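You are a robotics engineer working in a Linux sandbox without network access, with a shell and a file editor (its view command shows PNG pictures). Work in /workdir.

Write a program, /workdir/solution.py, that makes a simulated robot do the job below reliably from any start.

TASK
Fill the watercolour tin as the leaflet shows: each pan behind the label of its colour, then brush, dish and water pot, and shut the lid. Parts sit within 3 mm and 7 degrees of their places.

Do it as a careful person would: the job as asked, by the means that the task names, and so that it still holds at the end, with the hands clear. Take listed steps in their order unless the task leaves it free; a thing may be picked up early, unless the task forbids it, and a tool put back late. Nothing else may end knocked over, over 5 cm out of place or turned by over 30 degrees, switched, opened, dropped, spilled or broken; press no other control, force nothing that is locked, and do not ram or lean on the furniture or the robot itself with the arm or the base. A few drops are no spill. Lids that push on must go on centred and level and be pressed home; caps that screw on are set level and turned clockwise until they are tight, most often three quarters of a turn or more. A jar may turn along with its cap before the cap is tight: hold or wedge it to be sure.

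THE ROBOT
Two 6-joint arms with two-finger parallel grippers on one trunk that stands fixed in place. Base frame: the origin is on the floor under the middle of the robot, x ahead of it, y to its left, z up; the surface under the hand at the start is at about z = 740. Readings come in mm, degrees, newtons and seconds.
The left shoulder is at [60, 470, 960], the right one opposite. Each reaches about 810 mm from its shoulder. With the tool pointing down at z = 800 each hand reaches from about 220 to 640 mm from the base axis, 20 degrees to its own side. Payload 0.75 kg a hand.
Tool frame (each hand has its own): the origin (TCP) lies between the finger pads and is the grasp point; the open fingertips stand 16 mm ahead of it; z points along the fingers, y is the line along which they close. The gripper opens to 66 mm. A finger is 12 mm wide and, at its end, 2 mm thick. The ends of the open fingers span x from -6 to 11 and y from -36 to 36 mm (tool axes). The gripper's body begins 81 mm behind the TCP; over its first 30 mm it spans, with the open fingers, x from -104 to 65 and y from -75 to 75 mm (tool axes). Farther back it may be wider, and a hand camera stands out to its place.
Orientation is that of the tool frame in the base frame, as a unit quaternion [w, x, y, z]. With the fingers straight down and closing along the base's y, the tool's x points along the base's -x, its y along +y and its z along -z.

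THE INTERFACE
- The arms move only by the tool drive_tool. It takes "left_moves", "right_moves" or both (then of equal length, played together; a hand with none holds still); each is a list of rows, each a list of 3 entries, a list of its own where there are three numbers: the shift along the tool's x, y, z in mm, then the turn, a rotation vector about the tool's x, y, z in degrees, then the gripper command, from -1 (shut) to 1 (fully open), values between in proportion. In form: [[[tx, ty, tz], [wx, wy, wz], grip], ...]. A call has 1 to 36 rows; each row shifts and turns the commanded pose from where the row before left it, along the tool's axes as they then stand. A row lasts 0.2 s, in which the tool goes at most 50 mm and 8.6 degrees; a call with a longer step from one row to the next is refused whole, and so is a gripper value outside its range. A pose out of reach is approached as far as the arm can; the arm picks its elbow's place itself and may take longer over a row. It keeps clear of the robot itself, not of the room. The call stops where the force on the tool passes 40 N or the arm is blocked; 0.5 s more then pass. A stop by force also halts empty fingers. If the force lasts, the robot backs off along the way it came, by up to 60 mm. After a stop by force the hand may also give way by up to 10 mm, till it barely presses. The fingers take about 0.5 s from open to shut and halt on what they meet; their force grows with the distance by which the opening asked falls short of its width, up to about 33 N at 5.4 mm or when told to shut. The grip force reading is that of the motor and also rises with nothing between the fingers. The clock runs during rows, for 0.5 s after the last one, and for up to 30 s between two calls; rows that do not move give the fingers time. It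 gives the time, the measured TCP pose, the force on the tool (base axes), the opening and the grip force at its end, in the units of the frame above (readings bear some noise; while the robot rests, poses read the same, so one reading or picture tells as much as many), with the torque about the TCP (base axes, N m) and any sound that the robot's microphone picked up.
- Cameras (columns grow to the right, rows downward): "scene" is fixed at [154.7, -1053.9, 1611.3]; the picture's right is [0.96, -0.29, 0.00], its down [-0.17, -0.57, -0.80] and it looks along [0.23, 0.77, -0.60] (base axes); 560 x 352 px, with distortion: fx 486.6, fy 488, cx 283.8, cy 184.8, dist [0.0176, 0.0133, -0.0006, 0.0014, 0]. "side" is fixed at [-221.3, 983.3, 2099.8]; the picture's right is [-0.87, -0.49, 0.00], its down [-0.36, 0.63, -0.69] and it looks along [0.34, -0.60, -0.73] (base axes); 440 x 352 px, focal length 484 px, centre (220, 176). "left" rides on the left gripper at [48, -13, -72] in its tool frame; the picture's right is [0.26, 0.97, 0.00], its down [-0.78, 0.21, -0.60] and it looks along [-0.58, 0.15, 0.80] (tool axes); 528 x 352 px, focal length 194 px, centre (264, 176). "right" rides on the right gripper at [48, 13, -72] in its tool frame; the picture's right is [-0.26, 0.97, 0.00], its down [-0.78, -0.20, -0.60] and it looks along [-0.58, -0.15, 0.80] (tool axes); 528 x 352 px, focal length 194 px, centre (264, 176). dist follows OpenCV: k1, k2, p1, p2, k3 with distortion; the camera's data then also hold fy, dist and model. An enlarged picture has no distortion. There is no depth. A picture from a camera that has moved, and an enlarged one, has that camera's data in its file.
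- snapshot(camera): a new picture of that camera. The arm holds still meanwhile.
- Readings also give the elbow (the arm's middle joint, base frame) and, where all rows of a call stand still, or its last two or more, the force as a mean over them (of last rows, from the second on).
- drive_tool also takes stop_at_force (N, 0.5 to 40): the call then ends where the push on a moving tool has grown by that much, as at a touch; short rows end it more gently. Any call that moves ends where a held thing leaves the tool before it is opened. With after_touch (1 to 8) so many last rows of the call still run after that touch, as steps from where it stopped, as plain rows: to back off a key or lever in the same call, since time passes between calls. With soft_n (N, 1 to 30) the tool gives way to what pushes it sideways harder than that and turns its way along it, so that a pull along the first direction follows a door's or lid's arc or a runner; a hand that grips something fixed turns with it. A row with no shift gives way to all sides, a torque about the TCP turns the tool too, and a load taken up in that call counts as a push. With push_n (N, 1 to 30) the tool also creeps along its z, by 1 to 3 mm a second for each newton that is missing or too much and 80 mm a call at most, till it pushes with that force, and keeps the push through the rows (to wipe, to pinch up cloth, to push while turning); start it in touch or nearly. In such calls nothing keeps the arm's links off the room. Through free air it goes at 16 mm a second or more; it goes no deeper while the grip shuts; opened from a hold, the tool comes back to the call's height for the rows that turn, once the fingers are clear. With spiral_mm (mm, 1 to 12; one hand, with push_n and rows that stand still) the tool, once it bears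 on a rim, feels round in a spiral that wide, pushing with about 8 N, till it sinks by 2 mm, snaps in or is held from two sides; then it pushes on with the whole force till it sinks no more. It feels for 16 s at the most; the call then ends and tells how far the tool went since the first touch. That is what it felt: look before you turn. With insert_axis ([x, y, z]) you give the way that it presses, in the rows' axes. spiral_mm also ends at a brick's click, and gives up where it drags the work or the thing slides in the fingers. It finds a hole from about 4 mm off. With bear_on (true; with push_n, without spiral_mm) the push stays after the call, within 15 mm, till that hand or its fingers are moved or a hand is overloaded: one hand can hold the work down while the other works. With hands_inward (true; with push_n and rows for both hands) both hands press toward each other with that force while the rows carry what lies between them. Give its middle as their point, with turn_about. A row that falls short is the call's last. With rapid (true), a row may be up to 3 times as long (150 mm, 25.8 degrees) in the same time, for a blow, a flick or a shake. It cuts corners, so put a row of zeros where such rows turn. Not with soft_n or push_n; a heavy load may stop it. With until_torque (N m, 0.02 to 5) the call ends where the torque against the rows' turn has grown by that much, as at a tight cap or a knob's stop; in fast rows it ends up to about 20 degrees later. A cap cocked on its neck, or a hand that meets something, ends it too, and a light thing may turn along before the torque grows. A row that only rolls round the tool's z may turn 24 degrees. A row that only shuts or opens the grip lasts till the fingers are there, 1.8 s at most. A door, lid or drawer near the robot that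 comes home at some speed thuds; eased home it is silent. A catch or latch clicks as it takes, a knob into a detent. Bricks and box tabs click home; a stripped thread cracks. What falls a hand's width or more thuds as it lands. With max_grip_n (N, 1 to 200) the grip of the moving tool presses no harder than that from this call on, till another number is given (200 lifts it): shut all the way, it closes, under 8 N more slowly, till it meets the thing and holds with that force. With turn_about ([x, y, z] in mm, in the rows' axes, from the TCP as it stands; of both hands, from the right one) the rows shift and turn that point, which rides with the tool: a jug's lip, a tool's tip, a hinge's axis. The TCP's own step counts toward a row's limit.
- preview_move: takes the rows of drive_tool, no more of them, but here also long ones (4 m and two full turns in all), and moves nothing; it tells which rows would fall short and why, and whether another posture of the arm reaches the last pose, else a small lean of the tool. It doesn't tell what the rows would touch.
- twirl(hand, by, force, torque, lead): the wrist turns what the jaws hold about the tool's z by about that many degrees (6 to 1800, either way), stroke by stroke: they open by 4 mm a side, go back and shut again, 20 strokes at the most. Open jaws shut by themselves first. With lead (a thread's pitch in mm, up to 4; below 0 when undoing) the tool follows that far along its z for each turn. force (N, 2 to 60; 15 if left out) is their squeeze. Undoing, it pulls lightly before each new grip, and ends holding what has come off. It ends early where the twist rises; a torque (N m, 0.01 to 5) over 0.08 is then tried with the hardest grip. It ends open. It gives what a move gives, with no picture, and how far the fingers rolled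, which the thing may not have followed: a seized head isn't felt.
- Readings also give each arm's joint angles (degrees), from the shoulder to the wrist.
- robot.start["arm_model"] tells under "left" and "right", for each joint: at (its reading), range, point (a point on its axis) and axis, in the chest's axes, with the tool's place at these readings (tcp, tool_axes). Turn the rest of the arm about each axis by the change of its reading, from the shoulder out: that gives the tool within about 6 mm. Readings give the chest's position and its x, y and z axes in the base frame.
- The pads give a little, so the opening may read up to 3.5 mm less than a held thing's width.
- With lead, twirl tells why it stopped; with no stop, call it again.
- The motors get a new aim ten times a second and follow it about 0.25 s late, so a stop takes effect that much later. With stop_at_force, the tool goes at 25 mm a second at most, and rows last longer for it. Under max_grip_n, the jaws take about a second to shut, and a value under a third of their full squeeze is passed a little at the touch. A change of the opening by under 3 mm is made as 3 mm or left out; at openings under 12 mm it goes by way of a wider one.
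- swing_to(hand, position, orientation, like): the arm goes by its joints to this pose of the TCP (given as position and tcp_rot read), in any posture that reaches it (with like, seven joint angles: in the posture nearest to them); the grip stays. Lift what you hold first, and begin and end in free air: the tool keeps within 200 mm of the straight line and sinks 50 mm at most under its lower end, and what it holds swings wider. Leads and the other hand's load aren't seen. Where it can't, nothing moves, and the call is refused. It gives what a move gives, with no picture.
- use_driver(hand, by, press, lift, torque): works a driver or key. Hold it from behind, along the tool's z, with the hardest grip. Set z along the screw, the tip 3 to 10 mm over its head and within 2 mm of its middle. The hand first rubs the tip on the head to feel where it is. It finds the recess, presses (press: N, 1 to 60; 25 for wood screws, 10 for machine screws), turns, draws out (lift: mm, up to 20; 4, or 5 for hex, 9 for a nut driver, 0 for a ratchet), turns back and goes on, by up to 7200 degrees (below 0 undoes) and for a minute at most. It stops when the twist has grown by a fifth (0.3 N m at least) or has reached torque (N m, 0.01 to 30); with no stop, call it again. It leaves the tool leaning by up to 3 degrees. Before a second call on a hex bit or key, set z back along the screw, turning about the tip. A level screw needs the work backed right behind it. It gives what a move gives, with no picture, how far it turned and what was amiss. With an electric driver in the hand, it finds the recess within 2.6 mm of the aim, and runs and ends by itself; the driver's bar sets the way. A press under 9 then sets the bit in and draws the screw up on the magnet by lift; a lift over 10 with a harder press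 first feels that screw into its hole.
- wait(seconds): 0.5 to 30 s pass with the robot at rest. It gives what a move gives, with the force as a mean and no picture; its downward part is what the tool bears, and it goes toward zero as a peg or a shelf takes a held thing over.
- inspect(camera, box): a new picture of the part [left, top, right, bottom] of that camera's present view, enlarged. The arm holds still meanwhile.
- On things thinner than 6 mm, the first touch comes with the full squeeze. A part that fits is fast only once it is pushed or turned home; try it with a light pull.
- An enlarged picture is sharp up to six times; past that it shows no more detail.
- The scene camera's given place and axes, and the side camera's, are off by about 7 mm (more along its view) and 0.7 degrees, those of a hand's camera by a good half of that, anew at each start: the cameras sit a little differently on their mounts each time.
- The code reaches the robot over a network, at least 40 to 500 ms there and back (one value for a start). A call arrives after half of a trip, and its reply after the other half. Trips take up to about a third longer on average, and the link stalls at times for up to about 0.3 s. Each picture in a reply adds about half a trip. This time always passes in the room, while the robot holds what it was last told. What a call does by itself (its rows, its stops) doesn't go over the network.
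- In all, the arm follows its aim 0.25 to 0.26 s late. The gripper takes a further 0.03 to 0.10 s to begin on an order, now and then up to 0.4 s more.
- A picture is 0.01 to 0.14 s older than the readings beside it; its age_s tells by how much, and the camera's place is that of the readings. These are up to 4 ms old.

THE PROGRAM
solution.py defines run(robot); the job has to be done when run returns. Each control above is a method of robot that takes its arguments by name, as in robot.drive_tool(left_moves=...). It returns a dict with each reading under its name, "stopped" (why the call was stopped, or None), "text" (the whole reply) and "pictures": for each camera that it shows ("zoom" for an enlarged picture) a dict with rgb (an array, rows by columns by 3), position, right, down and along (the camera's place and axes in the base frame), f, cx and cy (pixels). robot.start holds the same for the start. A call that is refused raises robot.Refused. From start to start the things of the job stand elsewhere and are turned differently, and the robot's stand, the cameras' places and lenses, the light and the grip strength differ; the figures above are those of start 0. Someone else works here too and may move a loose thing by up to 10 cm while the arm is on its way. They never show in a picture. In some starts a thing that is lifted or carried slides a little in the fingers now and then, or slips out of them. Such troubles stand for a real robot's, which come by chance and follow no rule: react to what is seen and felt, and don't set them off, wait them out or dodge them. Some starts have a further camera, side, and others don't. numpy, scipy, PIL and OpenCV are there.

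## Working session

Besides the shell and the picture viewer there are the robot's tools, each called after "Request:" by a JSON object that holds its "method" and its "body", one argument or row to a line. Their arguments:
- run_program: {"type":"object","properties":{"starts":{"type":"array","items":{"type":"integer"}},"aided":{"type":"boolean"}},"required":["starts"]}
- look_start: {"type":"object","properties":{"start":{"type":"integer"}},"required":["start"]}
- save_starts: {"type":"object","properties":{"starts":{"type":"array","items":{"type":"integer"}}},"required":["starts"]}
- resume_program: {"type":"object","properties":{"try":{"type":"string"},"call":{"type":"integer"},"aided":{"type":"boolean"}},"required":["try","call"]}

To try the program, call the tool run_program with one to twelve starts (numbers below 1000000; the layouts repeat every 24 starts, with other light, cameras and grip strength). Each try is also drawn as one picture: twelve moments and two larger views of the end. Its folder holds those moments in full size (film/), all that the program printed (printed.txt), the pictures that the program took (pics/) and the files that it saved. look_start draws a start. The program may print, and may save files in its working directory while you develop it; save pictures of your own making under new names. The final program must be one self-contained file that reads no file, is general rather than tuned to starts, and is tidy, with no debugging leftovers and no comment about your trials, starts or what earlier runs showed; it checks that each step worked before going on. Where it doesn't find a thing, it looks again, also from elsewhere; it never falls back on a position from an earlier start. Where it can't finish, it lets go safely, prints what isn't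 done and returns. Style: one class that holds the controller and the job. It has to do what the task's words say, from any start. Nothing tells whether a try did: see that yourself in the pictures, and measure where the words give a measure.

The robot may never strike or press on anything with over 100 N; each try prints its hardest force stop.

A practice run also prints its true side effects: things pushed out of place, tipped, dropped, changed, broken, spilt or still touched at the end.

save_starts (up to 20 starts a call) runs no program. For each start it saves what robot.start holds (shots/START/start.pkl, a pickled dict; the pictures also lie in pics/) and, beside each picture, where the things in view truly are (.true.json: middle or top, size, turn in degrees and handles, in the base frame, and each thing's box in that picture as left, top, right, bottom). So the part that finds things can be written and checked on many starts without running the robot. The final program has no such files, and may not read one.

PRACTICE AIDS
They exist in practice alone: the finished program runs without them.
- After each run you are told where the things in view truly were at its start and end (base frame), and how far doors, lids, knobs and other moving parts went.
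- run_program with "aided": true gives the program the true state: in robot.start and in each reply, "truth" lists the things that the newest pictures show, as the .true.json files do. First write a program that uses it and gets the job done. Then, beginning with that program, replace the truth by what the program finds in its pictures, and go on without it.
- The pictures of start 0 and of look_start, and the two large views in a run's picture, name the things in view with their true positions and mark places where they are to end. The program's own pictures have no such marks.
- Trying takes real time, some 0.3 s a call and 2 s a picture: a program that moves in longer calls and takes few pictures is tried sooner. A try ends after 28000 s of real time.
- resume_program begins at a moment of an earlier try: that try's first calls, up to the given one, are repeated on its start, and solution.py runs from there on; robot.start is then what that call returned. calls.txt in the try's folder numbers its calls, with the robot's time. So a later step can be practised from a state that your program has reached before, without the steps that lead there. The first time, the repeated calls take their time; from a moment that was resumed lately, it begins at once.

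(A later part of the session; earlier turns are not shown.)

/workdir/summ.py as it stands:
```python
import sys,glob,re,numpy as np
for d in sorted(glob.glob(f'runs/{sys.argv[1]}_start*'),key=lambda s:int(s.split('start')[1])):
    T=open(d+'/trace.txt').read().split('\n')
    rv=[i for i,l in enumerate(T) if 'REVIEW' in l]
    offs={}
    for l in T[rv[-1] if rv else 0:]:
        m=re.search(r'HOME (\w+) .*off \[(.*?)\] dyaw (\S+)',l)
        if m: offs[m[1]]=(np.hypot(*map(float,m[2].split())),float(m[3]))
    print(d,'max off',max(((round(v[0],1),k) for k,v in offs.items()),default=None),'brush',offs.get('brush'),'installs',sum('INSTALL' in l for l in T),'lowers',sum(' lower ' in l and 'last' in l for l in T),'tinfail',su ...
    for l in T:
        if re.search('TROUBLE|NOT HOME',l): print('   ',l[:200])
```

Request:
{"method": "run_program", "body": {
  "starts": [146,147,148,149,150,151,152,153,154,155,156,157],
  "aided": true
}}

```text
start 146: the program ran to its end; ended at 922 s after 563 calls; force stops 0; side effects: none; picture: runs/048_start146/film.png
truly, at the start (base frame, mm): watercolour tin middle [435.0, 37.0, 747.0], turned -86.0 degrees; teal refill pan middle [351.0, 364.0, 756.0], turned -89.0 degrees; red refill pan middle [352.0, 280.0, 756.0], turned -89.0 degrees; white refill pan middle [413.0, 365.0, 756.0], turned -89.0 degrees; yellow refill pan middle [414.0, 281.0, 756.0], turned -89.0 degrees; brown refill pan middle [475.0, 366.0, 756.0], turned -89.0 degrees; pink refill pan middle [476.0, 282.0, 756.0], turned -89.0 degrees; blue refill pan middle [537.0, 367.0, 756.0], turned -89.0 degrees; orange refill pan middle [538.0, 283.0, 756.0], turned -89.0 degrees; green refill pan middle [308.0, -180.0, 756.0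], turned 43.0 degrees; purple refill pan middle [328.0, -274.0, 756.0], turned -70.0 degrees; travel brush middle [497.0, -202.0, 760.0], turned 11.0 degrees; small blue dish middle [409.0, -167.0, 756.0], turned -86.0 degrees; little water pot middle [409.0, -265.0, 758.0], turned -80.0 degrees; pan board middle [444.0, 323.0, 744.0], turned -89.0 degrees; watercolour tin lid middle [580.0, 46.0, 802.0], turned to 135.0 degrees (shut 0.0, open 135.0)
truly, at the end (base frame, mm): watercolour tin middle [443.0, 31.0, 747.0], turned -86.0 degrees; teal refill pan middle [437.0, 81.0, 751.0], turned -86.0 degrees; red refill pan middle [397.0, 28.0, 751.0], turned -86.0 degrees; white refill pan middle [449.0, -70.0, 751.0], turned -86.0 degrees; yellow refill pan middle [390.0, 129.0, 751.0], turned -86.0 degrees; brown refill pan middle [445.0, -20.0, 751.0], turned -86.0 degrees; pink refill pan middle [401.0, -23.0, 751.0], turned -86.0 degrees; blue refill pan middle [434.0, 133.0, 751.0], turned -86.0 degrees; orange refill pan middle [393.0, 78.0, 751.0], turned -86.0 degrees; green refill pan middle [442.0, 32.0, 751.0], turned -86.0 degrees; purple refill pan middle [404.0, -73.0, 751.0], turned -86.0 degrees; travel brush middle [490.0, 95.0, 753.0], turned 4.0 degrees; small blue dish middle [498.0, -6.0, 751.0], turned -86.0 degrees; little water pot middle [502.0, -63.0, 753.0], turned -105.0 degrees; folded yellow t-shirt middle [431.0, 611.0, 792.0], turned -90.0 degrees; folded yellow t-shirt middle [437.0, 605.0, 771.0], turned -89.0 degrees
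truly, parts that move: watercolour tin lid turns from 0 (shut) to 135 (open) degrees: 135 at the start, -0 to 135 on the way, -0 at the end
green: it is not where it was
Done.
real 584s cpu 97s

start 147: the program ran to its end; ended at 810 s after 553 calls; force stops 0; side effects: none; picture: runs/048_start147/film.png
truly, at the start (base frame, mm): watercolour tin middle [425.0, -3.0, 747.0], turned -100.0 degrees; teal refill pan middle [393.0, 298.0, 756.0], turned -87.0 degrees; red refill pan middle [398.0, 214.0, 756.0], turned -87.0 degrees; white refill pan middle [446.0, 299.0, 756.0], turned 98.0 degrees; yellow refill pan middle [460.0, 218.0, 756.0], turned -87.0 degrees; brown refill pan middle [517.0, 305.0, 756.0], turned -87.0 degrees; pink refill pan middle [522.0, 221.0, 756.0], turned -87.0 degrees; blue refill pan middle [579.0, 309.0, 756.0], turned -87.0 degrees; orange refill pan middle [580.0, 242.0, 756.0], turned 10.0 degrees; green refill pan middle [373.0, -216.0, 756.0], turned -93.0 degrees; purple refill pan middle [369.0, -300.0, 756.0], turned -93.0 degrees; travel brush middle [557.0, -262.0, 760.0], turned -2.0 degrees; small blue dish middle [471.0, -208.0, 756.0], turned 155.0 degrees; little water pot middle [457.0, -304.0, 758.0], turned -93.0 degrees; pan board middle [488.0, 261.0, 744.0], turned -87.0 degrees; watercolour tin lid middle [569.0, -30.0, 802.0], turned to 135.0 degrees (shut 0.0, open 135.0)
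truly, at the end (base frame, mm): watercolour tin middle [429.0, -2.0, 747.0], turned -100.0 degrees; teal refill pan middle [436.0, 47.0, 751.0], turned -100.0 degrees; red refill pan middle [383.0, 5.0, 751.0], turned -100.0 degrees; white refill pan middle [409.0, -102.0, 751.0], turned 80.0 degrees; yellow refill pan middle [401.0, 105.0, 751.0], turned -100.0 degrees; brown refill pan middle [418.0, -52.0, 751.0], turned -100.0 degrees; pink refill pan middle [374.0, -44.0, 751.0], turned -101.0 degrees; blue refill pan middle [445.0, 98.0, 751.0], turned -100.0 degrees; orange refill pan middle [392.0, 55.0, 751.0], turned 80.0 degrees; green refill pan middle [427.0, -2.0, 751.0], turned -100.0 degrees; purple refill pan middle [365.0, -94.0, 751.0], turned -100.0 degrees; travel brush middle [491.0, 46.0, 753.0], turned -10.0 degrees; small blue dish middle [473.0, -53.0, 751.0], turned 80.0 degrees; little water pot middle [463.0, -109.0, 753.0], turned -132.0 degrees; folded yellow t-shirt middle [431.0, 561.0, 792.0], turned -90.0 degrees; folded yellow t-shirt middle [437.0, 555.0, 771.0], turned -89.0 degrees
truly, parts that move: watercolour tin lid turns from 0 (shut) to 135 (open) degrees: 135 at the start, -0 to 135 on the way, -0 at the end
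Done.
real 535s cpu 76s

start 148: the program ran to its end; ended at 218 s after 136 calls; force stops 0; side effects: refill teal is still touched; picture: runs/048_start148/film.png
truly, at the start (base frame, mm): watercolour tin middle [435.0, -159.0, 747.0], turned -88.0 degrees; teal refill pan middle [317.0, 168.0, 756.0], turned -55.0 degrees; red refill pan middle [312.0, 84.0, 756.0], turned -103.0 degrees; white refill pan middle [392.0, 152.0, 756.0], turned -103.0 degrees; yellow refill pan middle [373.0, 70.0, 756.0], turned -103.0 degrees; brown refill pan middle [452.0, 137.0, 756.0], turned -103.0 degrees; pink refill pan middle [433.0, 56.0, 756.0], turned -103.0 degrees; blue refill pan middle [527.0, 131.0, 756.0], turned -53.0 degrees; orange refill pan middle [493.0, 42.0, 756.0], turned -103.0 degrees; green refill pan middle [391.0, -366.0, 756.0], turned -93.0 degrees; purple refill pan middle [386.0, -449.0, 756.0], turned -93.0 degrees; travel brush middle [574.0, -412.0, 760.0], turned -2.0 degrees; small blue dish middle [479.0, -370.0, 756.0], turned -93.0 degrees; little water pot middle [461.0, -438.0, 758.0], turned -100.0 degrees; pan board middle [412.0, 104.0, 744.0], turned -103.0 degrees; brush board middle [481.0, -412.0, 749.0], turned -93.0 degrees
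truly, at the end (base frame, mm): watercolour tin middle [435.0, -159.0, 747.0], turned -88.0 degrees; teal refill pan middle [326.0, 455.0, 959.0], turned 0.0 degrees; red refill pan middle [312.0, 84.0, 756.0], turned -103.0 degrees; white refill pan middle [392.0, 152.0, 756.0], turned -103.0 degrees; yellow refill pan middle [373.0, 70.0, 756.0], turned -103.0 degrees; brown refill pan middle [452.0, 137.0, 756.0], turned -103.0 degrees; pink refill pan middle [433.0, 56.0, 756.0], turned -103.0 degrees; blue refill pan middle [431.0, -57.0, 751.0], turned -88.0 degrees; orange refill pan middle [493.0, 42.0, 756.0], turned -103.0 degrees; green refill pan middle [391.0, -366.0, 756.0], turned -93.0 degrees; purple refill pan middle [386.0, -449.0, 756.0], turned -93.0 degrees; travel brush middle [574.0, -412.0, 760.0], turned -2.0 degrees; small blue dish middle [479.0, -370.0, 756.0], turned -93.0 degrees; little water pot middle [461.0, -438.0, 758.0], turned -100.0 degrees; folded yellow t-shirt middle [431.0, 411.0, 792.0], turned -90.0 degrees; folded yellow t-shirt middle [437.0, 405.0, 771.0], turned -89.0 degrees
truly, parts that move: watercolour tin lid turns from 0 (shut) to 135 (open) degrees: 135 at the start, 135 to 135 on the way, 135 at the end
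teal: it could not be brought to its place
teal: it could not be brought to its place
letting go: it could not be brought to its place
letting go: it could not be brought to its place
Not done: the lid is not shut. Not in place: teal, green, brown, yellow, orange, red, pink, purple, white, brush, dish, pot.
real 202s cpu 33s

start 149: the program ran to its end; ended at 1009 s after 595 calls; force stops 0; side effects: none; picture: runs/048_start149/film.png
truly, at the start (base frame, mm): watercolour tin middle [496.0, -10.0, 747.0], turned -85.0 degrees; teal refill pan middle [314.0, 281.0, 756.0], turned -77.0 degrees; red refill pan middle [334.0, 199.0, 756.0], turned -77.0 degrees; white refill pan middle [365.0, 312.0, 756.0], turned 3.0 degrees; yellow refill pan middle [394.0, 214.0, 756.0], turned -77.0 degrees; brown refill pan middle [435.0, 310.0, 756.0], turned -77.0 degrees; pink refill pan middle [454.0, 228.0, 756.0], turned -77.0 degrees; blue refill pan middle [495.0, 324.0, 756.0], turned -77.0 degrees; orange refill pan middle [515.0, 243.0, 756.0], turned -77.0 degrees; green refill pan middle [354.0, -222.0, 756.0], turned -176.0 degrees; purple refill pan middle [371.0, -321.0, 756.0], turned -90.0 degrees; travel brush middle [557.0, -273.0, 760.0], turned 1.0 degrees; small blue dish middle [458.0, -237.0, 756.0], turned -90.0 degrees; little water pot middle [459.0, -321.0, 758.0], turned -90.0 degrees; pan board middle [415.0, 262.0, 744.0], turned -77.0 degrees; watercolour tin lid middle [641.0, 2.0, 802.0], turned to 135.0 degrees (shut 0.0, open 135.0)
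truly, at the end (base frame, mm): watercolour tin middle [498.0, -10.0, 747.0], turned -85.0 degrees; teal refill pan middle [492.0, 40.0, 751.0], turned -85.0 degrees; red refill pan middle [452.0, -15.0, 751.0], turned -85.0 degrees; white refill pan middle [505.0, -111.0, 751.0], turned 95.0 degrees; yellow refill pan middle [443.0, 87.0, 751.0], turned -85.0 degrees; brown refill pan middle [501.0, -60.0, 751.0], turned -85.0 degrees; pink refill pan middle [456.0, -64.0, 751.0], turned 95.0 degrees; blue refill pan middle [488.0, 91.0, 751.0], turned -85.0 degrees; orange refill pan middle [447.0, 36.0, 751.0], turned -85.0 degrees; green refill pan middle [497.0, -10.0, 751.0], turned -85.0 degrees; purple refill pan middle [460.0, -116.0, 751.0], turned -85.0 degrees; travel brush middle [544.0, 55.0, 753.0], turned 5.0 degrees; small blue dish middle [554.0, -47.0, 751.0], turned -85.0 degrees; little water pot middle [559.0, -103.0, 753.0], turned -113.0 degrees; folded yellow t-shirt middle [431.0, 561.0, 792.0], turned -90.0 degrees; folded yellow t-shirt middle [437.0, 555.0, 771.0], turned -89.0 degrees
truly, parts that move: watercolour tin lid turns from 0 (shut) to 135 (open) degrees: 135 at the start, -0 to 135 on the way, -0 at the end
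Done.
real 607s cpu 82s

start 150: the program ran to its end; ended at 938 s after 625 calls; force stops 0; side effects: none; picture: runs/048_start150/film.png
truly, at the start (base frame, mm): watercolour tin middle [485.0, 0.0, 747.0], turned -105.0 degrees; teal refill pan middle [318.0, 314.0, 756.0], turned -90.0 degrees; red refill pan middle [318.0, 230.0, 756.0], turned -90.0 degrees; white refill pan middle [380.0, 314.0, 756.0], turned -90.0 degrees; yellow refill pan middle [380.0, 230.0, 756.0], turned -90.0 degrees; brown refill pan middle [442.0, 314.0, 756.0], turned -90.0 degrees; pink refill pan middle [442.0, 230.0, 756.0], turned -90.0 degrees; blue refill pan middle [504.0, 314.0, 756.0], turned -90.0 degrees; orange refill pan middle [500.0, 214.0, 756.0], turned 132.0 degrees; green refill pan middle [351.0, -229.0, 756.0], turned -87.0 degrees; purple refill pan middle [356.0, -312.0, 756.0], turned -87.0 degrees; travel brush middle [538.0, -254.0, 760.0], turned 5.0 degrees; small blue dish middle [456.0, -240.0, 756.0], turned 157.0 degrees; little water pot middle [444.0, -307.0, 758.0], turned -87.0 degrees; pan board middle [411.0, 272.0, 744.0], turned -90.0 degrees; brush board middle [446.0, -265.0, 749.0], turned -87.0 degrees
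truly, at the end (base frame, mm): watercolour tin middle [489.0, -1.0, 747.0], turned -106.0 degrees; teal refill pan middle [502.0, 48.0, 751.0], turned -106.0 degrees; red refill pan middle [445.0, 11.0, 751.0], turned -106.0 degrees; white refill pan middle [461.0, -98.0, 751.0], turned -106.0 degrees; yellow refill pan middle [472.0, 109.0, 751.0], turned -106.0 degrees; brown refill pan middle [475.0, -49.0, 751.0], turned -106.0 degrees; pink refill pan middle [431.0, -37.0, 751.0], turned 74.0 degrees; blue refill pan middle [515.0, 97.0, 751.0], turned -106.0 degrees; orange refill pan middle [458.0, 60.0, 751.0], turned 75.0 degrees; green refill pan middle [488.0, 0.0, 751.0], turned -106.0 degrees; purple refill pan middle [418.0, -86.0, 751.0], turned -106.0 degrees; travel brush middle [556.0, 43.0, 753.0], turned -15.0 degrees; small blue dish middle [529.0, -55.0, 751.0], turned -106.0 degrees; little water pot middle [514.0, -110.0, 753.0], turned -131.0 degrees; folded yellow t-shirt middle [431.0, 561.0, 792.0], turned -90.0 degrees; folded yellow t-shirt middle [437.0, 555.0, 771.0], turned -89.0 degrees
truly, parts that move: watercolour tin lid turns from 0 (shut) to 135 (open) degrees: 135 at the start, -0 to 135 on the way, -0 at the end
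Done.
real 593s cpu 87s

start 151: the program ran to its end; ended at 976 s after 582 calls; force stops 0; side effects: none; picture: runs/048_start151/film.png
truly, at the start (base frame, mm): watercolour tin middle [480.0, -5.0, 747.0], turned -95.0 degrees; teal refill pan middle [432.0, 316.0, 756.0], turned -97.0 degrees; red refill pan middle [422.0, 233.0, 756.0], turned -97.0 degrees; white refill pan middle [493.0, 309.0, 756.0], turned -97.0 degrees; yellow refill pan middle [484.0, 226.0, 756.0], turned -97.0 degrees; brown refill pan middle [555.0, 302.0, 756.0], turned -97.0 degrees; pink refill pan middle [545.0, 218.0, 756.0], turned -97.0 degrees; blue refill pan middle [621.0, 277.0, 756.0], turned -59.0 degrees; orange refill pan middle [607.0, 211.0, 756.0], turned -97.0 degrees; green refill pan middle [457.0, -209.0, 756.0], turned 41.0 degrees; purple refill pan middle [451.0, -322.0, 756.0], turned 175.0 degrees; travel brush middle [627.0, -272.0, 760.0], turned -3.0 degrees; small blue dish middle [532.0, -228.0, 756.0], turned -94.0 degrees; little water pot middle [526.0, -312.0, 758.0], turned -94.0 degrees; brush board middle [534.0, -271.0, 749.0], turned -94.0 degrees; watercolour tin lid middle [626.0, -17.0, 802.0], turned to 135.0 degrees (shut 0.0, open 135.0)
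truly, at the end (base frame, mm): watercolour tin middle [481.0, -5.0, 747.0], turned -94.0 degrees; teal refill pan middle [484.0, 45.0, 751.0], turned -95.0 degrees; red refill pan middle [435.0, -2.0, 751.0], turned -94.0 degrees; white refill pan middle [472.0, -106.0, 751.0], turned -94.0 degrees; yellow refill pan middle [443.0, 99.0, 751.0], turned -94.0 degrees; brown refill pan middle [476.0, -55.0, 751.0], turned -94.0 degrees; pink refill pan middle [432.0, -52.0, 751.0], turned -94.0 degrees; blue refill pan middle [487.0, 96.0, 751.0], turned -95.0 degrees; orange refill pan middle [439.0, 48.0, 751.0], turned -94.0 degrees; green refill pan middle [480.0, -5.0, 751.0], turned 86.0 degrees; purple refill pan middle [428.0, -103.0, 751.0], turned -95.0 degrees; travel brush middle [538.0, 50.0, 753.0], turned 176.0 degrees; small blue dish middle [530.0, -51.0, 751.0], turned -94.0 degrees; little water pot middle [526.0, -108.0, 753.0], turned -129.0 degrees; folded yellow t-shirt middle [481.0, 561.0, 792.0], turned -90.0 degrees; folded yellow t-shirt middle [487.0, 555.0, 771.0], turned -89.0 degrees
truly, parts that move: watercolour tin lid turns from 0 (shut) to 135 (open) degrees: 135 at the start, -0 to 135 on the way, -0 at the end
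Done.
real 602s cpu 84s

start 152: the program ran to its end; ended at 937 s after 602 calls; force stops 0; side effects: none; picture: runs/048_start152/film.png
truly, at the start (base frame, mm): watercolour tin middle [446.0, -154.0, 747.0], turned -84.0 degrees; teal refill pan middle [329.0, 164.0, 756.0], turned -85.0 degrees; red refill pan middle [337.0, 80.0, 756.0], turned -85.0 degrees; white refill pan middle [391.0, 170.0, 756.0], turned -85.0 degrees; yellow refill pan middle [399.0, 86.0, 756.0], turned -85.0 degrees; brown refill pan middle [456.0, 190.0, 756.0], turned 27.0 degrees; pink refill pan middle [461.0, 92.0, 756.0], turned -85.0 degrees; blue refill pan middle [514.0, 182.0, 756.0], turned -85.0 degrees; orange refill pan middle [522.0, 98.0, 756.0], turned -85.0 degrees; green refill pan middle [330.0, -382.0, 756.0], turned -85.0 degrees; purple refill pan middle [338.0, -465.0, 756.0], turned -85.0 degrees; travel brush middle [519.0, -401.0, 760.0], turned 6.0 degrees; small blue dish middle [435.0, -387.0, 756.0], turned 141.0 degrees; little water pot middle [438.0, -468.0, 758.0], turned 139.0 degrees; brush board middle [427.0, -415.0, 749.0], turned -85.0 degrees; watercolour tin lid middle [591.0, -138.0, 802.0], turned to 135.0 degrees (shut 0.0, open 135.0)
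truly, at the end (base frame, mm): watercolour tin middle [448.0, -153.0, 747.0], turned -84.0 degrees; teal refill pan middle [442.0, -102.0, 751.0], turned 96.0 degrees; red refill pan middle [402.0, -157.0, 751.0], turned -84.0 degrees; white refill pan middle [458.0, -254.0, 751.0], turned 96.0 degrees; yellow refill pan middle [392.0, -57.0, 751.0], turned -84.0 degrees; brown refill pan middle [453.0, -203.0, 751.0], turned 96.0 degrees; pink refill pan middle [407.0, -208.0, 751.0], turned -84.0 degrees; blue refill pan middle [436.0, -51.0, 751.0], turned -84.0 degrees; orange refill pan middle [397.0, -107.0, 751.0], turned -83.0 degrees; green refill pan middle [447.0, -153.0, 751.0], turned -84.0 degrees; purple refill pan middle [413.0, -258.0, 751.0], turned 96.0 degrees; travel brush middle [494.0, -88.0, 753.0], turned 6.0 degrees; small blue dish middle [505.0, -188.0, 751.0], turned -84.0 degrees; little water pot middle [511.0, -245.0, 753.0], turned 145.0 degrees; folded yellow t-shirt middle [431.0, 411.0, 792.0], turned -90.0 degrees; folded yellow t-shirt middle [437.0, 405.0, 771.0], turned -89.0 degrees
truly, parts that move: watercolour tin lid turns from 0 (shut) to 135 (open) degrees: 135 at the start, -0 to 135 on the way, -0 at the end
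Done.
real 587s cpu 77s

start 153: the program ran to its end; ended at 852 s after 575 calls; force stops 0; side effects: none; picture: runs/048_start153/film.png
truly, at the start (base frame, mm): watercolour tin middle [416.0, -58.0, 747.0], turned -94.0 degrees; teal refill pan middle [371.0, 243.0, 756.0], turned -80.0 degrees; red refill pan middle [387.0, 160.0, 756.0], turned -80.0 degrees; white refill pan middle [432.0, 254.0, 756.0], turned -80.0 degrees; yellow refill pan middle [443.0, 187.0, 756.0], turned 122.0 degrees; brown refill pan middle [493.0, 265.0, 756.0], turned -80.0 degrees; pink refill pan middle [509.0, 182.0, 756.0], turned -80.0 degrees; blue refill pan middle [554.0, 276.0, 756.0], turned -80.0 degrees; orange refill pan middle [570.0, 194.0, 756.0], turned -80.0 degrees; green refill pan middle [379.0, -289.0, 756.0], turned -86.0 degrees; purple refill pan middle [385.0, -373.0, 756.0], turned -86.0 degrees; travel brush middle [567.0, -313.0, 760.0], turned 5.0 degrees; small blue dish middle [461.0, -263.0, 756.0], turned -57.0 degrees; little water pot middle [484.0, -367.0, 758.0], turned 144.0 degrees; pan board middle [471.0, 218.0, 744.0], turned -80.0 degrees; watercolour tin lid middle [561.0, -67.0, 802.0], turned to 135.0 degrees (shut 0.0, open 135.0)
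truly, at the end (base frame, mm): watercolour tin middle [415.0, -59.0, 747.0], turned -94.0 degrees; teal refill pan middle [417.0, -8.0, 751.0], turned -94.0 degrees; red refill pan middle [369.0, -56.0, 751.0], turned -94.0 degrees; white refill pan middle [407.0, -160.0, 751.0], turned -94.0 degrees; yellow refill pan middle [375.0, 46.0, 751.0], turned 86.0 degrees; brown refill pan middle [410.0, -109.0, 751.0], turned -94.0 degrees; pink refill pan middle [365.0, -106.0, 751.0], turned -94.0 degrees; blue refill pan middle [420.0, 42.0, 751.0], turned -94.0 degrees; orange refill pan middle [372.0, -5.0, 751.0], turned -94.0 degrees; green refill pan middle [413.0, -59.0, 751.0], turned -94.0 degrees; purple refill pan middle [362.0, -157.0, 751.0], turned -94.0 degrees; travel brush middle [471.0, -3.0, 753.0], turned -4.0 degrees; small blue dish middle [464.0, -104.0, 751.0], turned 86.0 degrees; little water pot middle [460.0, -161.0, 753.0], turned 140.0 degrees; folded yellow t-shirt middle [431.0, 511.0, 792.0], turned -90.0 degrees; folded yellow t-shirt middle [437.0, 505.0, 771.0], turned -89.0 degrees
truly, parts that move: watercolour tin lid turns from 0 (shut) to 135 (open) degrees: 135 at the start, -0 to 135 on the way, -0 at the end
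Done.
real 592s cpu 91s

start 154: the program ran to its end; ended at 983 s after 647 calls; force stops 0; side effects: none; picture: runs/048_start154/film.png
truly, at the start (base frame, mm): watercolour tin middle [507.0, -8.0, 747.0], turned -86.0 degrees; teal refill pan middle [383.0, 297.0, 756.0], turned -89.0 degrees; red refill pan middle [384.0, 213.0, 756.0], turned -89.0 degrees; white refill pan middle [445.0, 298.0, 756.0], turned -89.0 degrees; yellow refill pan middle [436.0, 214.0, 756.0], turned -58.0 degrees; brown refill pan middle [507.0, 299.0, 756.0], turned -89.0 degrees; pink refill pan middle [508.0, 215.0, 756.0], turned -89.0 degrees; blue refill pan middle [569.0, 300.0, 756.0], turned -89.0 degrees; orange refill pan middle [570.0, 216.0, 756.0], turned -89.0 degrees; green refill pan middle [375.0, -213.0, 756.0], turned -93.0 degrees; purple refill pan middle [370.0, -297.0, 756.0], turned -93.0 degrees; travel brush middle [559.0, -261.0, 760.0], turned -2.0 degrees; small blue dish middle [456.0, -201.0, 756.0], turned -135.0 degrees; little water pot middle [458.0, -303.0, 758.0], turned -93.0 degrees; brush board middle [466.0, -261.0, 749.0], turned -93.0 degrees; pan board middle [476.0, 257.0, 744.0], turned -89.0 degrees
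truly, at the end (base frame, mm): watercolour tin middle [541.0, 44.0, 747.0], turned -77.0 degrees; teal refill pan middle [528.0, 93.0, 751.0], turned -77.0 degrees; red refill pan middle [496.0, 33.0, 751.0], turned -77.0 degrees; white refill pan middle [562.0, -55.0, 751.0], turned 103.0 degrees; yellow refill pan middle [472.0, 132.0, 751.0], turned -77.0 degrees; brown refill pan middle [551.0, -6.0, 751.0], turned -77.0 degrees; pink refill pan middle [507.0, -16.0, 751.0], turned -77.0 degrees; blue refill pan middle [516.0, 142.0, 751.0], turned -77.0 degrees; orange refill pan middle [484.0, 82.0, 751.0], turned -77.0 degrees; green refill pan middle [540.0, 43.0, 751.0], turned -77.0 degrees; purple refill pan middle [519.0, -65.0, 751.0], turned -77.0 degrees; travel brush middle [578.0, 115.0, 753.0], turned 13.0 degrees; small blue dish middle [601.0, 15.0, 751.0], turned -77.0 degrees; little water pot middle [614.0, -41.0, 753.0], turned -80.0 degrees; folded yellow t-shirt middle [481.0, 561.0, 792.0], turned -90.0 degrees; folded yellow t-shirt middle [487.0, 555.0, 771.0], turned -89.0 degrees
truly, parts that move: watercolour tin lid turns from 0 (shut) to 135 (open) degrees: 135 at the start, -0 to 135 on the way, -0 at the end
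Done.
real 593s cpu 84s

start 155: the program ran to its end; ended at 950 s after 555 calls; force stops 0; side effects: none; picture: runs/048_start155/film.png
truly, at the start (base frame, mm): watercolour tin middle [412.0, -51.0, 747.0], turned -83.0 degrees; teal refill pan middle [355.0, 267.0, 756.0], turned 52.0 degrees; red refill pan middle [363.0, 198.0, 756.0], turned -95.0 degrees; white refill pan middle [432.0, 276.0, 756.0], turned -95.0 degrees; yellow refill pan middle [425.0, 193.0, 756.0], turned -95.0 degrees; brown refill pan middle [494.0, 270.0, 756.0], turned -95.0 degrees; pink refill pan middle [476.0, 175.0, 756.0], turned 84.0 degrees; blue refill pan middle [556.0, 265.0, 756.0], turned -95.0 degrees; orange refill pan middle [566.0, 168.0, 756.0], turned -63.0 degrees; green refill pan middle [335.0, -280.0, 756.0], turned -85.0 degrees; purple refill pan middle [342.0, -363.0, 756.0], turned -85.0 degrees; travel brush middle [523.0, -299.0, 760.0], turned 6.0 degrees; small blue dish middle [422.0, -272.0, 756.0], turned -85.0 degrees; little water pot middle [442.0, -366.0, 758.0], turned -108.0 degrees; brush board middle [431.0, -313.0, 749.0], turned -85.0 degrees; watercolour tin lid middle [557.0, -33.0, 802.0], turned to 135.0 degrees (shut 0.0, open 135.0)
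truly, at the end (base frame, mm): watercolour tin middle [413.0, -53.0, 747.0], turned -83.0 degrees; teal refill pan middle [405.0, -3.0, 751.0], turned -83.0 degrees; red refill pan middle [368.0, -60.0, 751.0], turned -83.0 degrees; white refill pan middle [425.0, -154.0, 751.0], turned -83.0 degrees; yellow refill pan middle [354.0, 41.0, 751.0], turned -82.0 degrees; brown refill pan middle [418.0, -103.0, 751.0], turned -83.0 degrees; pink refill pan middle [374.0, -110.0, 751.0], turned 97.0 degrees; blue refill pan middle [399.0, 47.0, 751.0], turned -83.0 degrees; orange refill pan middle [361.0, -9.0, 751.0], turned -83.0 degrees; green refill pan middle [412.0, -53.0, 751.0], turned -83.0 degrees; purple refill pan middle [381.0, -160.0, 751.0], turned -83.0 degrees; travel brush middle [457.0, 13.0, 753.0], turned 7.0 degrees; small blue dish middle [471.0, -88.0, 751.0], turned 97.0 degrees; little water pot middle [478.0, -144.0, 753.0], turned -131.0 degrees; folded yellow t-shirt middle [431.0, 511.0, 792.0], turned -90.0 degrees; folded yellow t-shirt middle [437.0, 505.0, 771.0], turned -89.0 degrees
truly, parts that move: watercolour tin lid turns from 0 (shut) to 135 (open) degrees: 135 at the start, -0 to 135 on the way, -0 at the end
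Done.
real 581s cpu 76s

start 156: the program ran to its end; ended at 889 s after 552 calls; force stops 0; side effects: none; picture: runs/048_start156/film.png
truly, at the start (base frame, mm): watercolour tin middle [460.0, 55.0, 747.0], turned -114.0 degrees; teal refill pan middle [395.0, 365.0, 756.0], turned -93.0 degrees; red refill pan middle [395.0, 288.0, 756.0], turned 33.0 degrees; white refill pan middle [457.0, 361.0, 756.0], turned -93.0 degrees; yellow refill pan middle [452.0, 277.0, 756.0], turned -93.0 degrees; brown refill pan middle [519.0, 358.0, 756.0], turned -93.0 degrees; pink refill pan middle [514.0, 274.0, 756.0], turned -93.0 degrees; blue refill pan middle [574.0, 336.0, 756.0], turned 122.0 degrees; orange refill pan middle [576.0, 270.0, 756.0], turned -93.0 degrees; green refill pan middle [454.0, -146.0, 756.0], turned -46.0 degrees; purple refill pan middle [424.0, -248.0, 756.0], turned -101.0 degrees; travel brush middle [616.0, -238.0, 760.0], turned -10.0 degrees; small blue dish middle [527.0, -183.0, 756.0], turned -101.0 degrees; little water pot middle [522.0, -250.0, 758.0], turned 64.0 degrees; pan board middle [486.0, 317.0, 744.0], turned -93.0 degrees; watercolour tin lid middle [594.0, -4.0, 802.0], turned to 135.0 degrees (shut 0.0, open 135.0)
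truly, at the end (base frame, mm): watercolour tin middle [485.0, 13.0, 747.0], turned -123.0 degrees; teal refill pan middle [511.0, 57.0, 751.0], turned -122.0 degrees; red refill pan middle [446.0, 37.0, 751.0], turned -122.0 degrees; white refill pan middle [429.0, -72.0, 751.0], turned -123.0 degrees; yellow refill pan middle [500.0, 124.0, 751.0], turned 57.0 degrees; brown refill pan middle [456.0, -29.0, 751.0], turned -123.0 degrees; pink refill pan middle [418.0, -5.0, 751.0], turned -122.0 degrees; blue refill pan middle [538.0, 100.0, 751.0], turned -122.0 degrees; orange refill pan middle [473.0, 81.0, 751.0], turned -122.0 degrees; green refill pan middle [484.0, 14.0, 751.0], turned 58.0 degrees; purple refill pan middle [391.0, -47.0, 751.0], turned -123.0 degrees; travel brush middle [561.0, 36.0, 753.0], turned -32.0 degrees; small blue dish middle [506.0, -51.0, 751.0], turned -122.0 degrees; little water pot middle [475.0, -98.0, 753.0], turned 2.0 degrees; folded yellow t-shirt middle [481.0, 611.0, 792.0], turned -90.0 degrees; folded yellow t-shirt middle [487.0, 605.0, 771.0], turned -89.0 degrees
truly, parts that move: watercolour tin lid turns from 0 (shut) to 135 (open) degrees: 135 at the start, -0 to 135 on the way, -0 at the end
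Done.
real 567s cpu 81s

start 157: the program ran to its end; ended at 1049 s after 688 calls; force stops 0; side effects: none; picture: runs/048_start157/film.png
truly, at the start (base frame, mm): watercolour tin middle [465.0, -99.0, 747.0], turned -113.0 degrees; teal refill pan middle [338.0, 205.0, 756.0], turned -91.0 degrees; red refill pan middle [336.0, 121.0, 756.0], turned -91.0 degrees; white refill pan middle [401.0, 220.0, 756.0], turned -153.0 degrees; yellow refill pan middle [388.0, 124.0, 756.0], turned -12.0 degrees; brown refill pan middle [462.0, 202.0, 756.0], turned -91.0 degrees; pink refill pan middle [460.0, 118.0, 756.0], turned -91.0 degrees; blue refill pan middle [524.0, 200.0, 756.0], turned -91.0 degrees; orange refill pan middle [522.0, 116.0, 756.0], turned -91.0 degrees; green refill pan middle [337.0, -319.0, 756.0], turned -94.0 degrees; purple refill pan middle [312.0, -408.0, 756.0], turned 161.0 degrees; travel brush middle [520.0, -368.0, 760.0], turned -3.0 degrees; small blue dish middle [408.0, -342.0, 756.0], turned 79.0 degrees; little water pot middle [419.0, -409.0, 758.0], turned -94.0 degrees; pan board middle [430.0, 160.0, 744.0], turned -91.0 degrees; brush board middle [427.0, -367.0, 749.0], turned -94.0 degrees
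truly, at the end (base frame, mm): watercolour tin middle [469.0, -94.0, 747.0], turned -113.0 degrees; teal refill pan middle [488.0, -47.0, 751.0], turned -113.0 degrees; red refill pan middle [427.0, -75.0, 751.0], turned -113.0 degrees; white refill pan middle [428.0, -187.0, 751.0], turned 67.0 degrees; yellow refill pan middle [467.0, 18.0, 751.0], turned -113.0 degrees; brown refill pan middle [448.0, -140.0, 751.0], turned -113.0 degrees; pink refill pan middle [407.0, -122.0, 751.0], turned -113.0 degrees; blue refill pan middle [508.0, 0.0, 751.0], turned -113.0 degrees; orange refill pan middle [447.0, -29.0, 751.0], turned -113.0 degrees; green refill pan middle [468.0, -93.0, 751.0], turned -113.0 degrees; purple refill pan middle [387.0, -169.0, 751.0], turned -113.0 degrees; travel brush middle [541.0, -59.0, 753.0], turned 157.0 degrees; small blue dish middle [501.0, -153.0, 751.0], turned -113.0 degrees; little water pot middle [478.0, -205.0, 753.0], turned -117.0 degrees; folded yellow t-shirt middle [431.0, 461.0, 792.0], turned -90.0 degrees; folded yellow t-shirt middle [437.0, 455.0, 771.0], turned -89.0 degrees
truly, parts that move: watercolour tin lid turns from 0 (shut) to 135 (open) degrees: 135 at the start, -0 to 135 on the way, -0 at the end
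Done.
real 628s cpu 100s
```

```bash
cd /workdir; ls; python3 summ.py 048 | head -80; cat runs/048_start148/trace.txt | tail -80
```

```text
__pycache__
an1.py
an2.py
an3.py
bfit2.pkl
bfit2.py
bfit3.py
bfit4.py
brush.py
brushev.py
brushfit.py
brushfit2.py
bx.py
calls.py
cams.py
colev.py
colev2.py
det.py
det2.py
dev
devbase.py
devrun.py
dry.py
e1.py
ed.py
fing0.py
fing1.py
fing2.py
forkreach.py
forksim.py
holdan.py
hv.py
ins.py
job.py
lagan.py
lagan2.py
ld.py
lib.py
mkdata.py
mkseat.py
mkseat2.py
model0.py
model1.py
mont.py
pan0.py
pan1.py
pics
plot.py
reach.py
replan.py
runs
scale.py
scanev.py
seat.pkl
seat1.pkl
seat1.py
seat2.py
seat3.pkl
seat3.py
seat4.py
shots
show.py
slips.py
slips2.py
slips3.py
slips4.py
solution.py
start0
summ.py
t1.py
t_lid.py
tab.py
tin0.py
tinall.py
tinan.py
tindata.pkl
tinre.py
top.py
v1.py
v2.py
v3.py
v4.py
v5.py
vis.py
zoom.py
runs/048_start146 max off (np.float64(1.5), 'yellow') brush (np.float64(0.7071067811865476), 0.0) installs 18 lowers 30 tinfail 0
    [127 v43 242s] TROUBLE it is not where it was 39.8
runs/048_start147 max off (np.float64(2.3), 'brush') brush (np.float64(2.2847319317591728), 0.0) installs 16 lowers 30 tinfail 0
runs/048_start148 max off (np.float64(1.4), 'blue') brush None installs 16 lowers 4 tinfail 0
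    [101 v34 178s] TROUBLE it could not be brought to its place 26.8
    [103 v34 180s] TROUBLE it could not be brought to its place 26.8
    [105 v34 182s] TROUBLE it could not be brought to its place 26.8
    [107 v34 184s] TROUBLE it could not be brought to its place 26.8
    [109 v34 187s] TROUBLE it could not be brought to its place 26.8
    [111 v34 189s] TROUBLE it could not be brought to its place 26.8
    [113 v34 191s] TROUBLE it could not be brought to its place 26.8
    [115 v34 193s] TROUBLE it could not be brought to its place 26.8
    [117 v34 195s] TROUBLE it could not be brought to its place 26.8
    [119 v34 198s] TROUBLE it could not be brought to its place 26.8
    [121 v34 200s] TROUBLE it could not be brought to its place 26.8
    [123 v34 202s] TROUBLE it could not be brought to its place 26.8
    [125 v34 204s] TROUBLE it could not be brought to its place 26.8
    [127 v34 206s] TROUBLE it could not be brought to its place 26.8
    [129 v34 208s] TROUBLE it could not be brought to its place 26.8
    [131 v34 211s] TROUBLE it could not be brought to its place 26.8
    [133 v34 213s] TROUBLE it could not be brought to its place 26.8
runs/048_start149 max off (np.float64(1.5), 'pot') brush (np.float64(0.9219544457292886), 0.0) installs 19 lowers 32 tinfail 0
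runs/048_start150 max off (np.float64(1.8), 'white') brush (np.float64(1.61245154965971), 1.0) installs 21 lowers 34 tinfail 0
    [452 v135 661s]  NOT HOME brush [-3.8  0.2  1.4] [ 0.   0.8 -0.3] TRUE [556.0, 47.0, 754.0] tilt 92 off [-4.5 -0.6] dyaw 5.0 tin [489.0, -1.0] -106.0
    [454 v136 664s]  NOT HOME brush [-3.8  0.3  1.4] [ 0.   0.6 -0.4] TRUE [556.0, 47.0, 754.0] tilt 92 off [-4.5 -0.6] dyaw 5.0 tin [489.0, -1.0] -106.0
runs/048_start151 max off (np.float64(2.5), 'purple') brush (np.float64(0.7071067811865475), 1.0) installs 19 lowers 32 tinfail 0
runs/048_start152 max off (np.float64(1.6), 'pot') brush (np.float64(1.2649110640673518), 1.0) installs 19 lowers 33 tinfail 0
runs/048_start153 max off (np.float64(1.5), 'brown') brush (np.float64(0.3605551275463989), 0.0) installs 16 lowers 32 tinfail 0
runs/048_start154 max off (np.float64(1.9), 'pot') brush (np.float64(1.5524174696260025), 1.0) installs 21 lowers 35 tinfail 0
runs/048_start155 max off (np.float64(2.1), 'purple') brush (np.float64(0.1), 0.0) installs 17 lowers 31 tinfail 0
    [436 v125 728s]  NOT HOME brush [ 2.3 -0.4  0.7] [-0.  -1.  -0.3] TRUE [457.0, 10.0, 753.0] tilt 90 off [ 2.9 -0.5] dyaw 0.0 tin [413.0, -53.0] -83.0
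    [438 v126 730s]  NOT HOME brush [ 2.2 -0.6  1.2] [-0.  -0.6 -0.3] TRUE [457.0, 10.0, 753.0] tilt 90 off [ 2.9 -0.5] dyaw 0.0 tin [413.0, -53.0] -83.0
runs/048_start156 max off (np.float64(1.3), 'white') brush (np.float64(0.8246211251235321), 0.0) installs 16 lowers 29 tinfail 0
runs/048_start157 max off (np.float64(1.9), 'pot') brush (np.float64(0.9433981132056605), 0.0) installs 22 lowers 36 tinfail 0
    [550 v157 838s]  NOT HOME brush [ 3.2  0.2 -0.1] [ 0.  -0.3 -0.7] TRUE [539.0, -63.0, 753.0] tilt 90 off [2.9 1.1] dyaw -1.0 tin [468.0, -95.0] -113.0
    [552 v158 841s]  NOT HOME brush [ 3.2  0.2 -0.1] [ 0.  -0.2 -0.7] TRUE [539.0, -63.0, 753.0] tilt 90 off [2.9 1.1] dyaw -1.0 tin [468.0, -95.0] -113.0
[38 v16 77s] scan blue:536,125,126/3 teal:323,161,126/9 green:396,-369,87/5 brown:459,131,78/3 yellow:379,62,78/5 orange:502,34,78/4 red:318,77,78/8 pink:440,48,78/4 purple:389,-454,87/4 white:398,145,78/4 brush:579,-417,-93/2 dish:483,-373,87/4 pot:466,-443,0/2
[40 v17 84s] scan blue:534,124,126/5 teal:323,161,126/9 green:396,-369,87/5 brown:458,131,78/3 yellow:379,62,78/5 orange:500,33,78/4 red:318,77,78/8 pink:440,48,78/4 purple:389,-454,87/4 white:397,145,78/4 brush:579,-417,-93/2 dish:483,-373,87/4 pot:466,-443,0/2
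[40 v17 84s] BASE ['[ 0.  0. -0.] [-0. -0.  0.]', '[ 8.3  2.3 -0. ] [-0.   0.   0.7]']
[40 v17 84s] INSTALL blue
[40 v17 84s]  plan 0 50.8 ('left', 25, 0) 40.00000000000001 0.6s
[40 v17 84s]  plan 29 45.9 ('left', 8, 0) 40.000000000000014 0.7s
[42 v18 92s]   part confirm 128 1.0 0.4 [3.  0.8 2.8] [-0.   0.   0.7] z763.8
[43 v18 95s]   ease take z772.0 [-0.6  0.9  0.5] [2.0, -0.5, -0.5] 
[44 v19 95s]   part confirm 128 1.0 0.4 [0.4 0.4 0.2] [-0.   0.  -0.1] z763.9
[45 v19 98s]   ease take z757.1 [-1.7  1.2 -1.6] [6.9, -5.7, -0.7] 
[49 v19 104s]   lower -0.5 last 0 (-0.2 -0.5 0.5|-2) (0.1 -0.7 1.0|-2) (0.3 -0.3 0.5|1)
[52 v20 106s]   part see_hold 99 0.96 0.27 [-0.1 -0.   0.1] [ 0. -0.  0.] z788.8
[54 v21 110s]   part see_hold 71 0.68 0.21 [-0.1 -0.   0.1] [ 0. -0. -0.] z798.9
[54 v21 110s]   part see_hold 72 0.69 0.21 [-0.1 -0.   0. ] [ 0.  0. -0.] z798.9
[54 v21 110s]   part see_hold 63 0.62 0.22 [ 2.2 -0.  -0.4] [ 0.   7.6 -0. ] z798.4
[54 v21 110s]   part see_hold 65 0.57 0.37 [-1.3 -0.  -2. ] [ 0.   2.4 -0. ] z796.8
[55 v22 110s]   tin see_both OK 397 0.93 0.27 [-0.2  1.2 -1. ] [-0.4  0.1  0.1] z750.3 tilt0.2
[57 v22 115s]   ease set_down z745.3 [0.4 0.1 2.4] [-1.3, 2.7, 0.2] 
[60 v22 120s]   LETGO calls 3 rose 33.4 at [ -18.2 -116.8   -3.9] tilt 8
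[61 v23 120s]   part confirm 127 0.99 0.4 [ 0.2 -0.  -0.7] [-0.  -0.   0.3] z753.3
[61 v23 120s] INSTALL blue
[61 v23 120s]  plan 0 1.5 ('right', 0, 180) 40.0 0.1s
[64 v24 129s]   part confirm 127 0.99 0.4 [-1.7  4.1 -1.8] [0.  0.  0.1] z751.5
[65 v24 132s]   ease take z759.0 [ 0.  -2.1 -1.6] [0.8, 0.3, -1.6] 
[66 v25 132s]   part confirm 128 1.0 0.4 [-0.3 -0.2 -0.1] [-0.  0.  0.] z751.4
[67 v25 135s]   ease take z743.9 [0.6 0.7 0.4] [0.5, -1.1, -0.5] 
[68 v25 136s]   lower 0.4 last 0 
[71 v26 139s]   part see_hold 87 0.84 0.29 [-0. -0.  0.] [0. 0. 0.] z779.6
[73 v27 141s]   part see_hold 71 0.69 0.24 [-0. -0.  0.] [ 0. -0.  0.] z799.9
[73 v27 141s]   part see_hold 59 0.57 0.24 [-1.3 -0.   0. ] [0. 0. 0.] z799.9
[73 v27 141s]   part see_hold 78 0.75 0.25 [-1.3 -0.   0.6] [ 0.  -1.8  0.1] z800.5
[73 v27 141s]   part see_hold 67 0.6 0.35 [-0.4 -0.2 -0.1] [ 0.   3.3 -0. ] z799.8
[74 v28 141s]   tin see_both OK 172 0.95 0.35 [ 1.5 -4.4 -1.3] [-0.4 -0.1 -0. ] z749.0 tilt0.2
[76 v28 146s]   ease insert z767.1 [-1.3 -1.  -0.8] [2.4, 3.9, 0.8] 
[77 v29 146s]   part see_hold 89 0.86 0.26 [ 0. -0.  0.] [0. 0. 0.] z773.1
[78 v30 146s]   tin see_both OK 162 0.92 0.34 [ 0.1 -0.1 -0.1] [ 0.1 -0.  -0.1] z748.8 tilt0.1
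[87 v30 154s]   lower -0.5 last -3.5 (-0.5 -0.8 -1.2|1) (-0.2 0.3 0.1|2) (0.2 0.4 0.6|2) (-0.8 0.2 -1.7|1) (-0.1 0.1 0.3|1) (0.3 -0.1 0.9|7) (0.8 0.4 3.4|9) (1.3 1.4 5.8|7)
[90 v30 159s]   LETGO calls 3 rose 35.1 at [-1.5  1.4 -0.4] tilt 1
[91 v31 159s]   tin see_slot OK 191 0.97 0.36 [-1.   0.4 -0.1] [-0.   0.  -0.2] z748.7 tilt0.2
[91 v31 159s]   seat blue 120 0.94 margin 0.060 [-0.2  0.5  0.1] [ 0. -0. -0.]
[91 v31 159s]  HOME blue [-0.2  0.5  0.1] [ 0. -0. -0.] TRUE [431.0, -57.0, 751.0] tilt 0 off [-0.3  1.4] dyaw 0.0 tin [435.0, -159.0] -88.0
[91 v31 159s] INSTALL teal
[91 v31 159s]  plan 0 200 None None 1.2s
[91 v31 159s]  plan 27 42.7 ('left', 0, 0) 40.00000000000001 1.4s
[94 v32 168s]   part confirm 128 1.0 0.4 [ 2.2 -0.4  2. ] [-0.  0. -1.] z763.0
[95 v32 171s]   ease take z770.5 [ 0.4 -0.2 -0.1] [-0.6, 1.9, -0.5] 
[96 v33 171s]   part confirm 128 1.0 0.4 [-0.  -0.   0.1] [-0. -0. -0.] z763.2
[97 v33 174s]   ease take z755.7 [0.1 0.6 0.8] [-2.2, 2.2, -1.3] 
[98 v33 175s]   lower 0.8 last 0 
[101 v34 178s]   part see_hold 100 0.96 0.28 [ 0.1 -0.   0. ] [ 0.  0. -0.] z791.5
[101 v34 178s] TROUBLE it could not be brought to its place 26.8
[103 v34 180s] INSTALL teal
[103 v34 180s] TROUBLE it could not be brought to its place 26.8
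[105 v34 182s] INSTALL teal
[105 v34 182s] TROUBLE it could not be brought to its place 26.8
[107 v34 184s] INSTALL teal
[107 v34 184s] TROUBLE it could not be brought to its place 26.8
[109 v34 187s] INSTALL teal
[109 v34 187s] TROUBLE it could not be brought to its place 26.8
[111 v34 189s] INSTALL teal
[111 v34 189s] TROUBLE it could not be brought to its place 26.8
[113 v34 191s] INSTALL teal
[113 v34 191s] TROUBLE it could not be brought to its place 26.8
[115 v34 193s] INSTALL teal
[115 v34 193s] TROUBLE it could not be brought to its place 26.8
[117 v34 195s] INSTALL teal
[117 v34 195s] TROUBLE it could not be brought to its place 26.8
[119 v34 198s] INSTALL teal
[119 v34 198s] TROUBLE it could not be brought to its place 26.8
[121 v34 200s] INSTALL teal
[121 v34 200s] TROUBLE it could not be brought to its place 26.8
[123 v34 202s] INSTALL teal
[123 v34 202s] TROUBLE it could not be brought to its place 26.8
[125 v34 204s] INSTALL teal
[125 v34 204s] TROUBLE it could not be brought to its place 26.8
[127 v34 206s] INSTALL teal
[127 v34 206s] TROUBLE it could not be brought to its place 26.8
[129 v34 208s] TROUBLE it could not be brought to its place 26.8
[131 v34 211s] TROUBLE it could not be brought to its place 26.8
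[133 v34 213s] TROUBLE it could not be brought to its place 26.8
```

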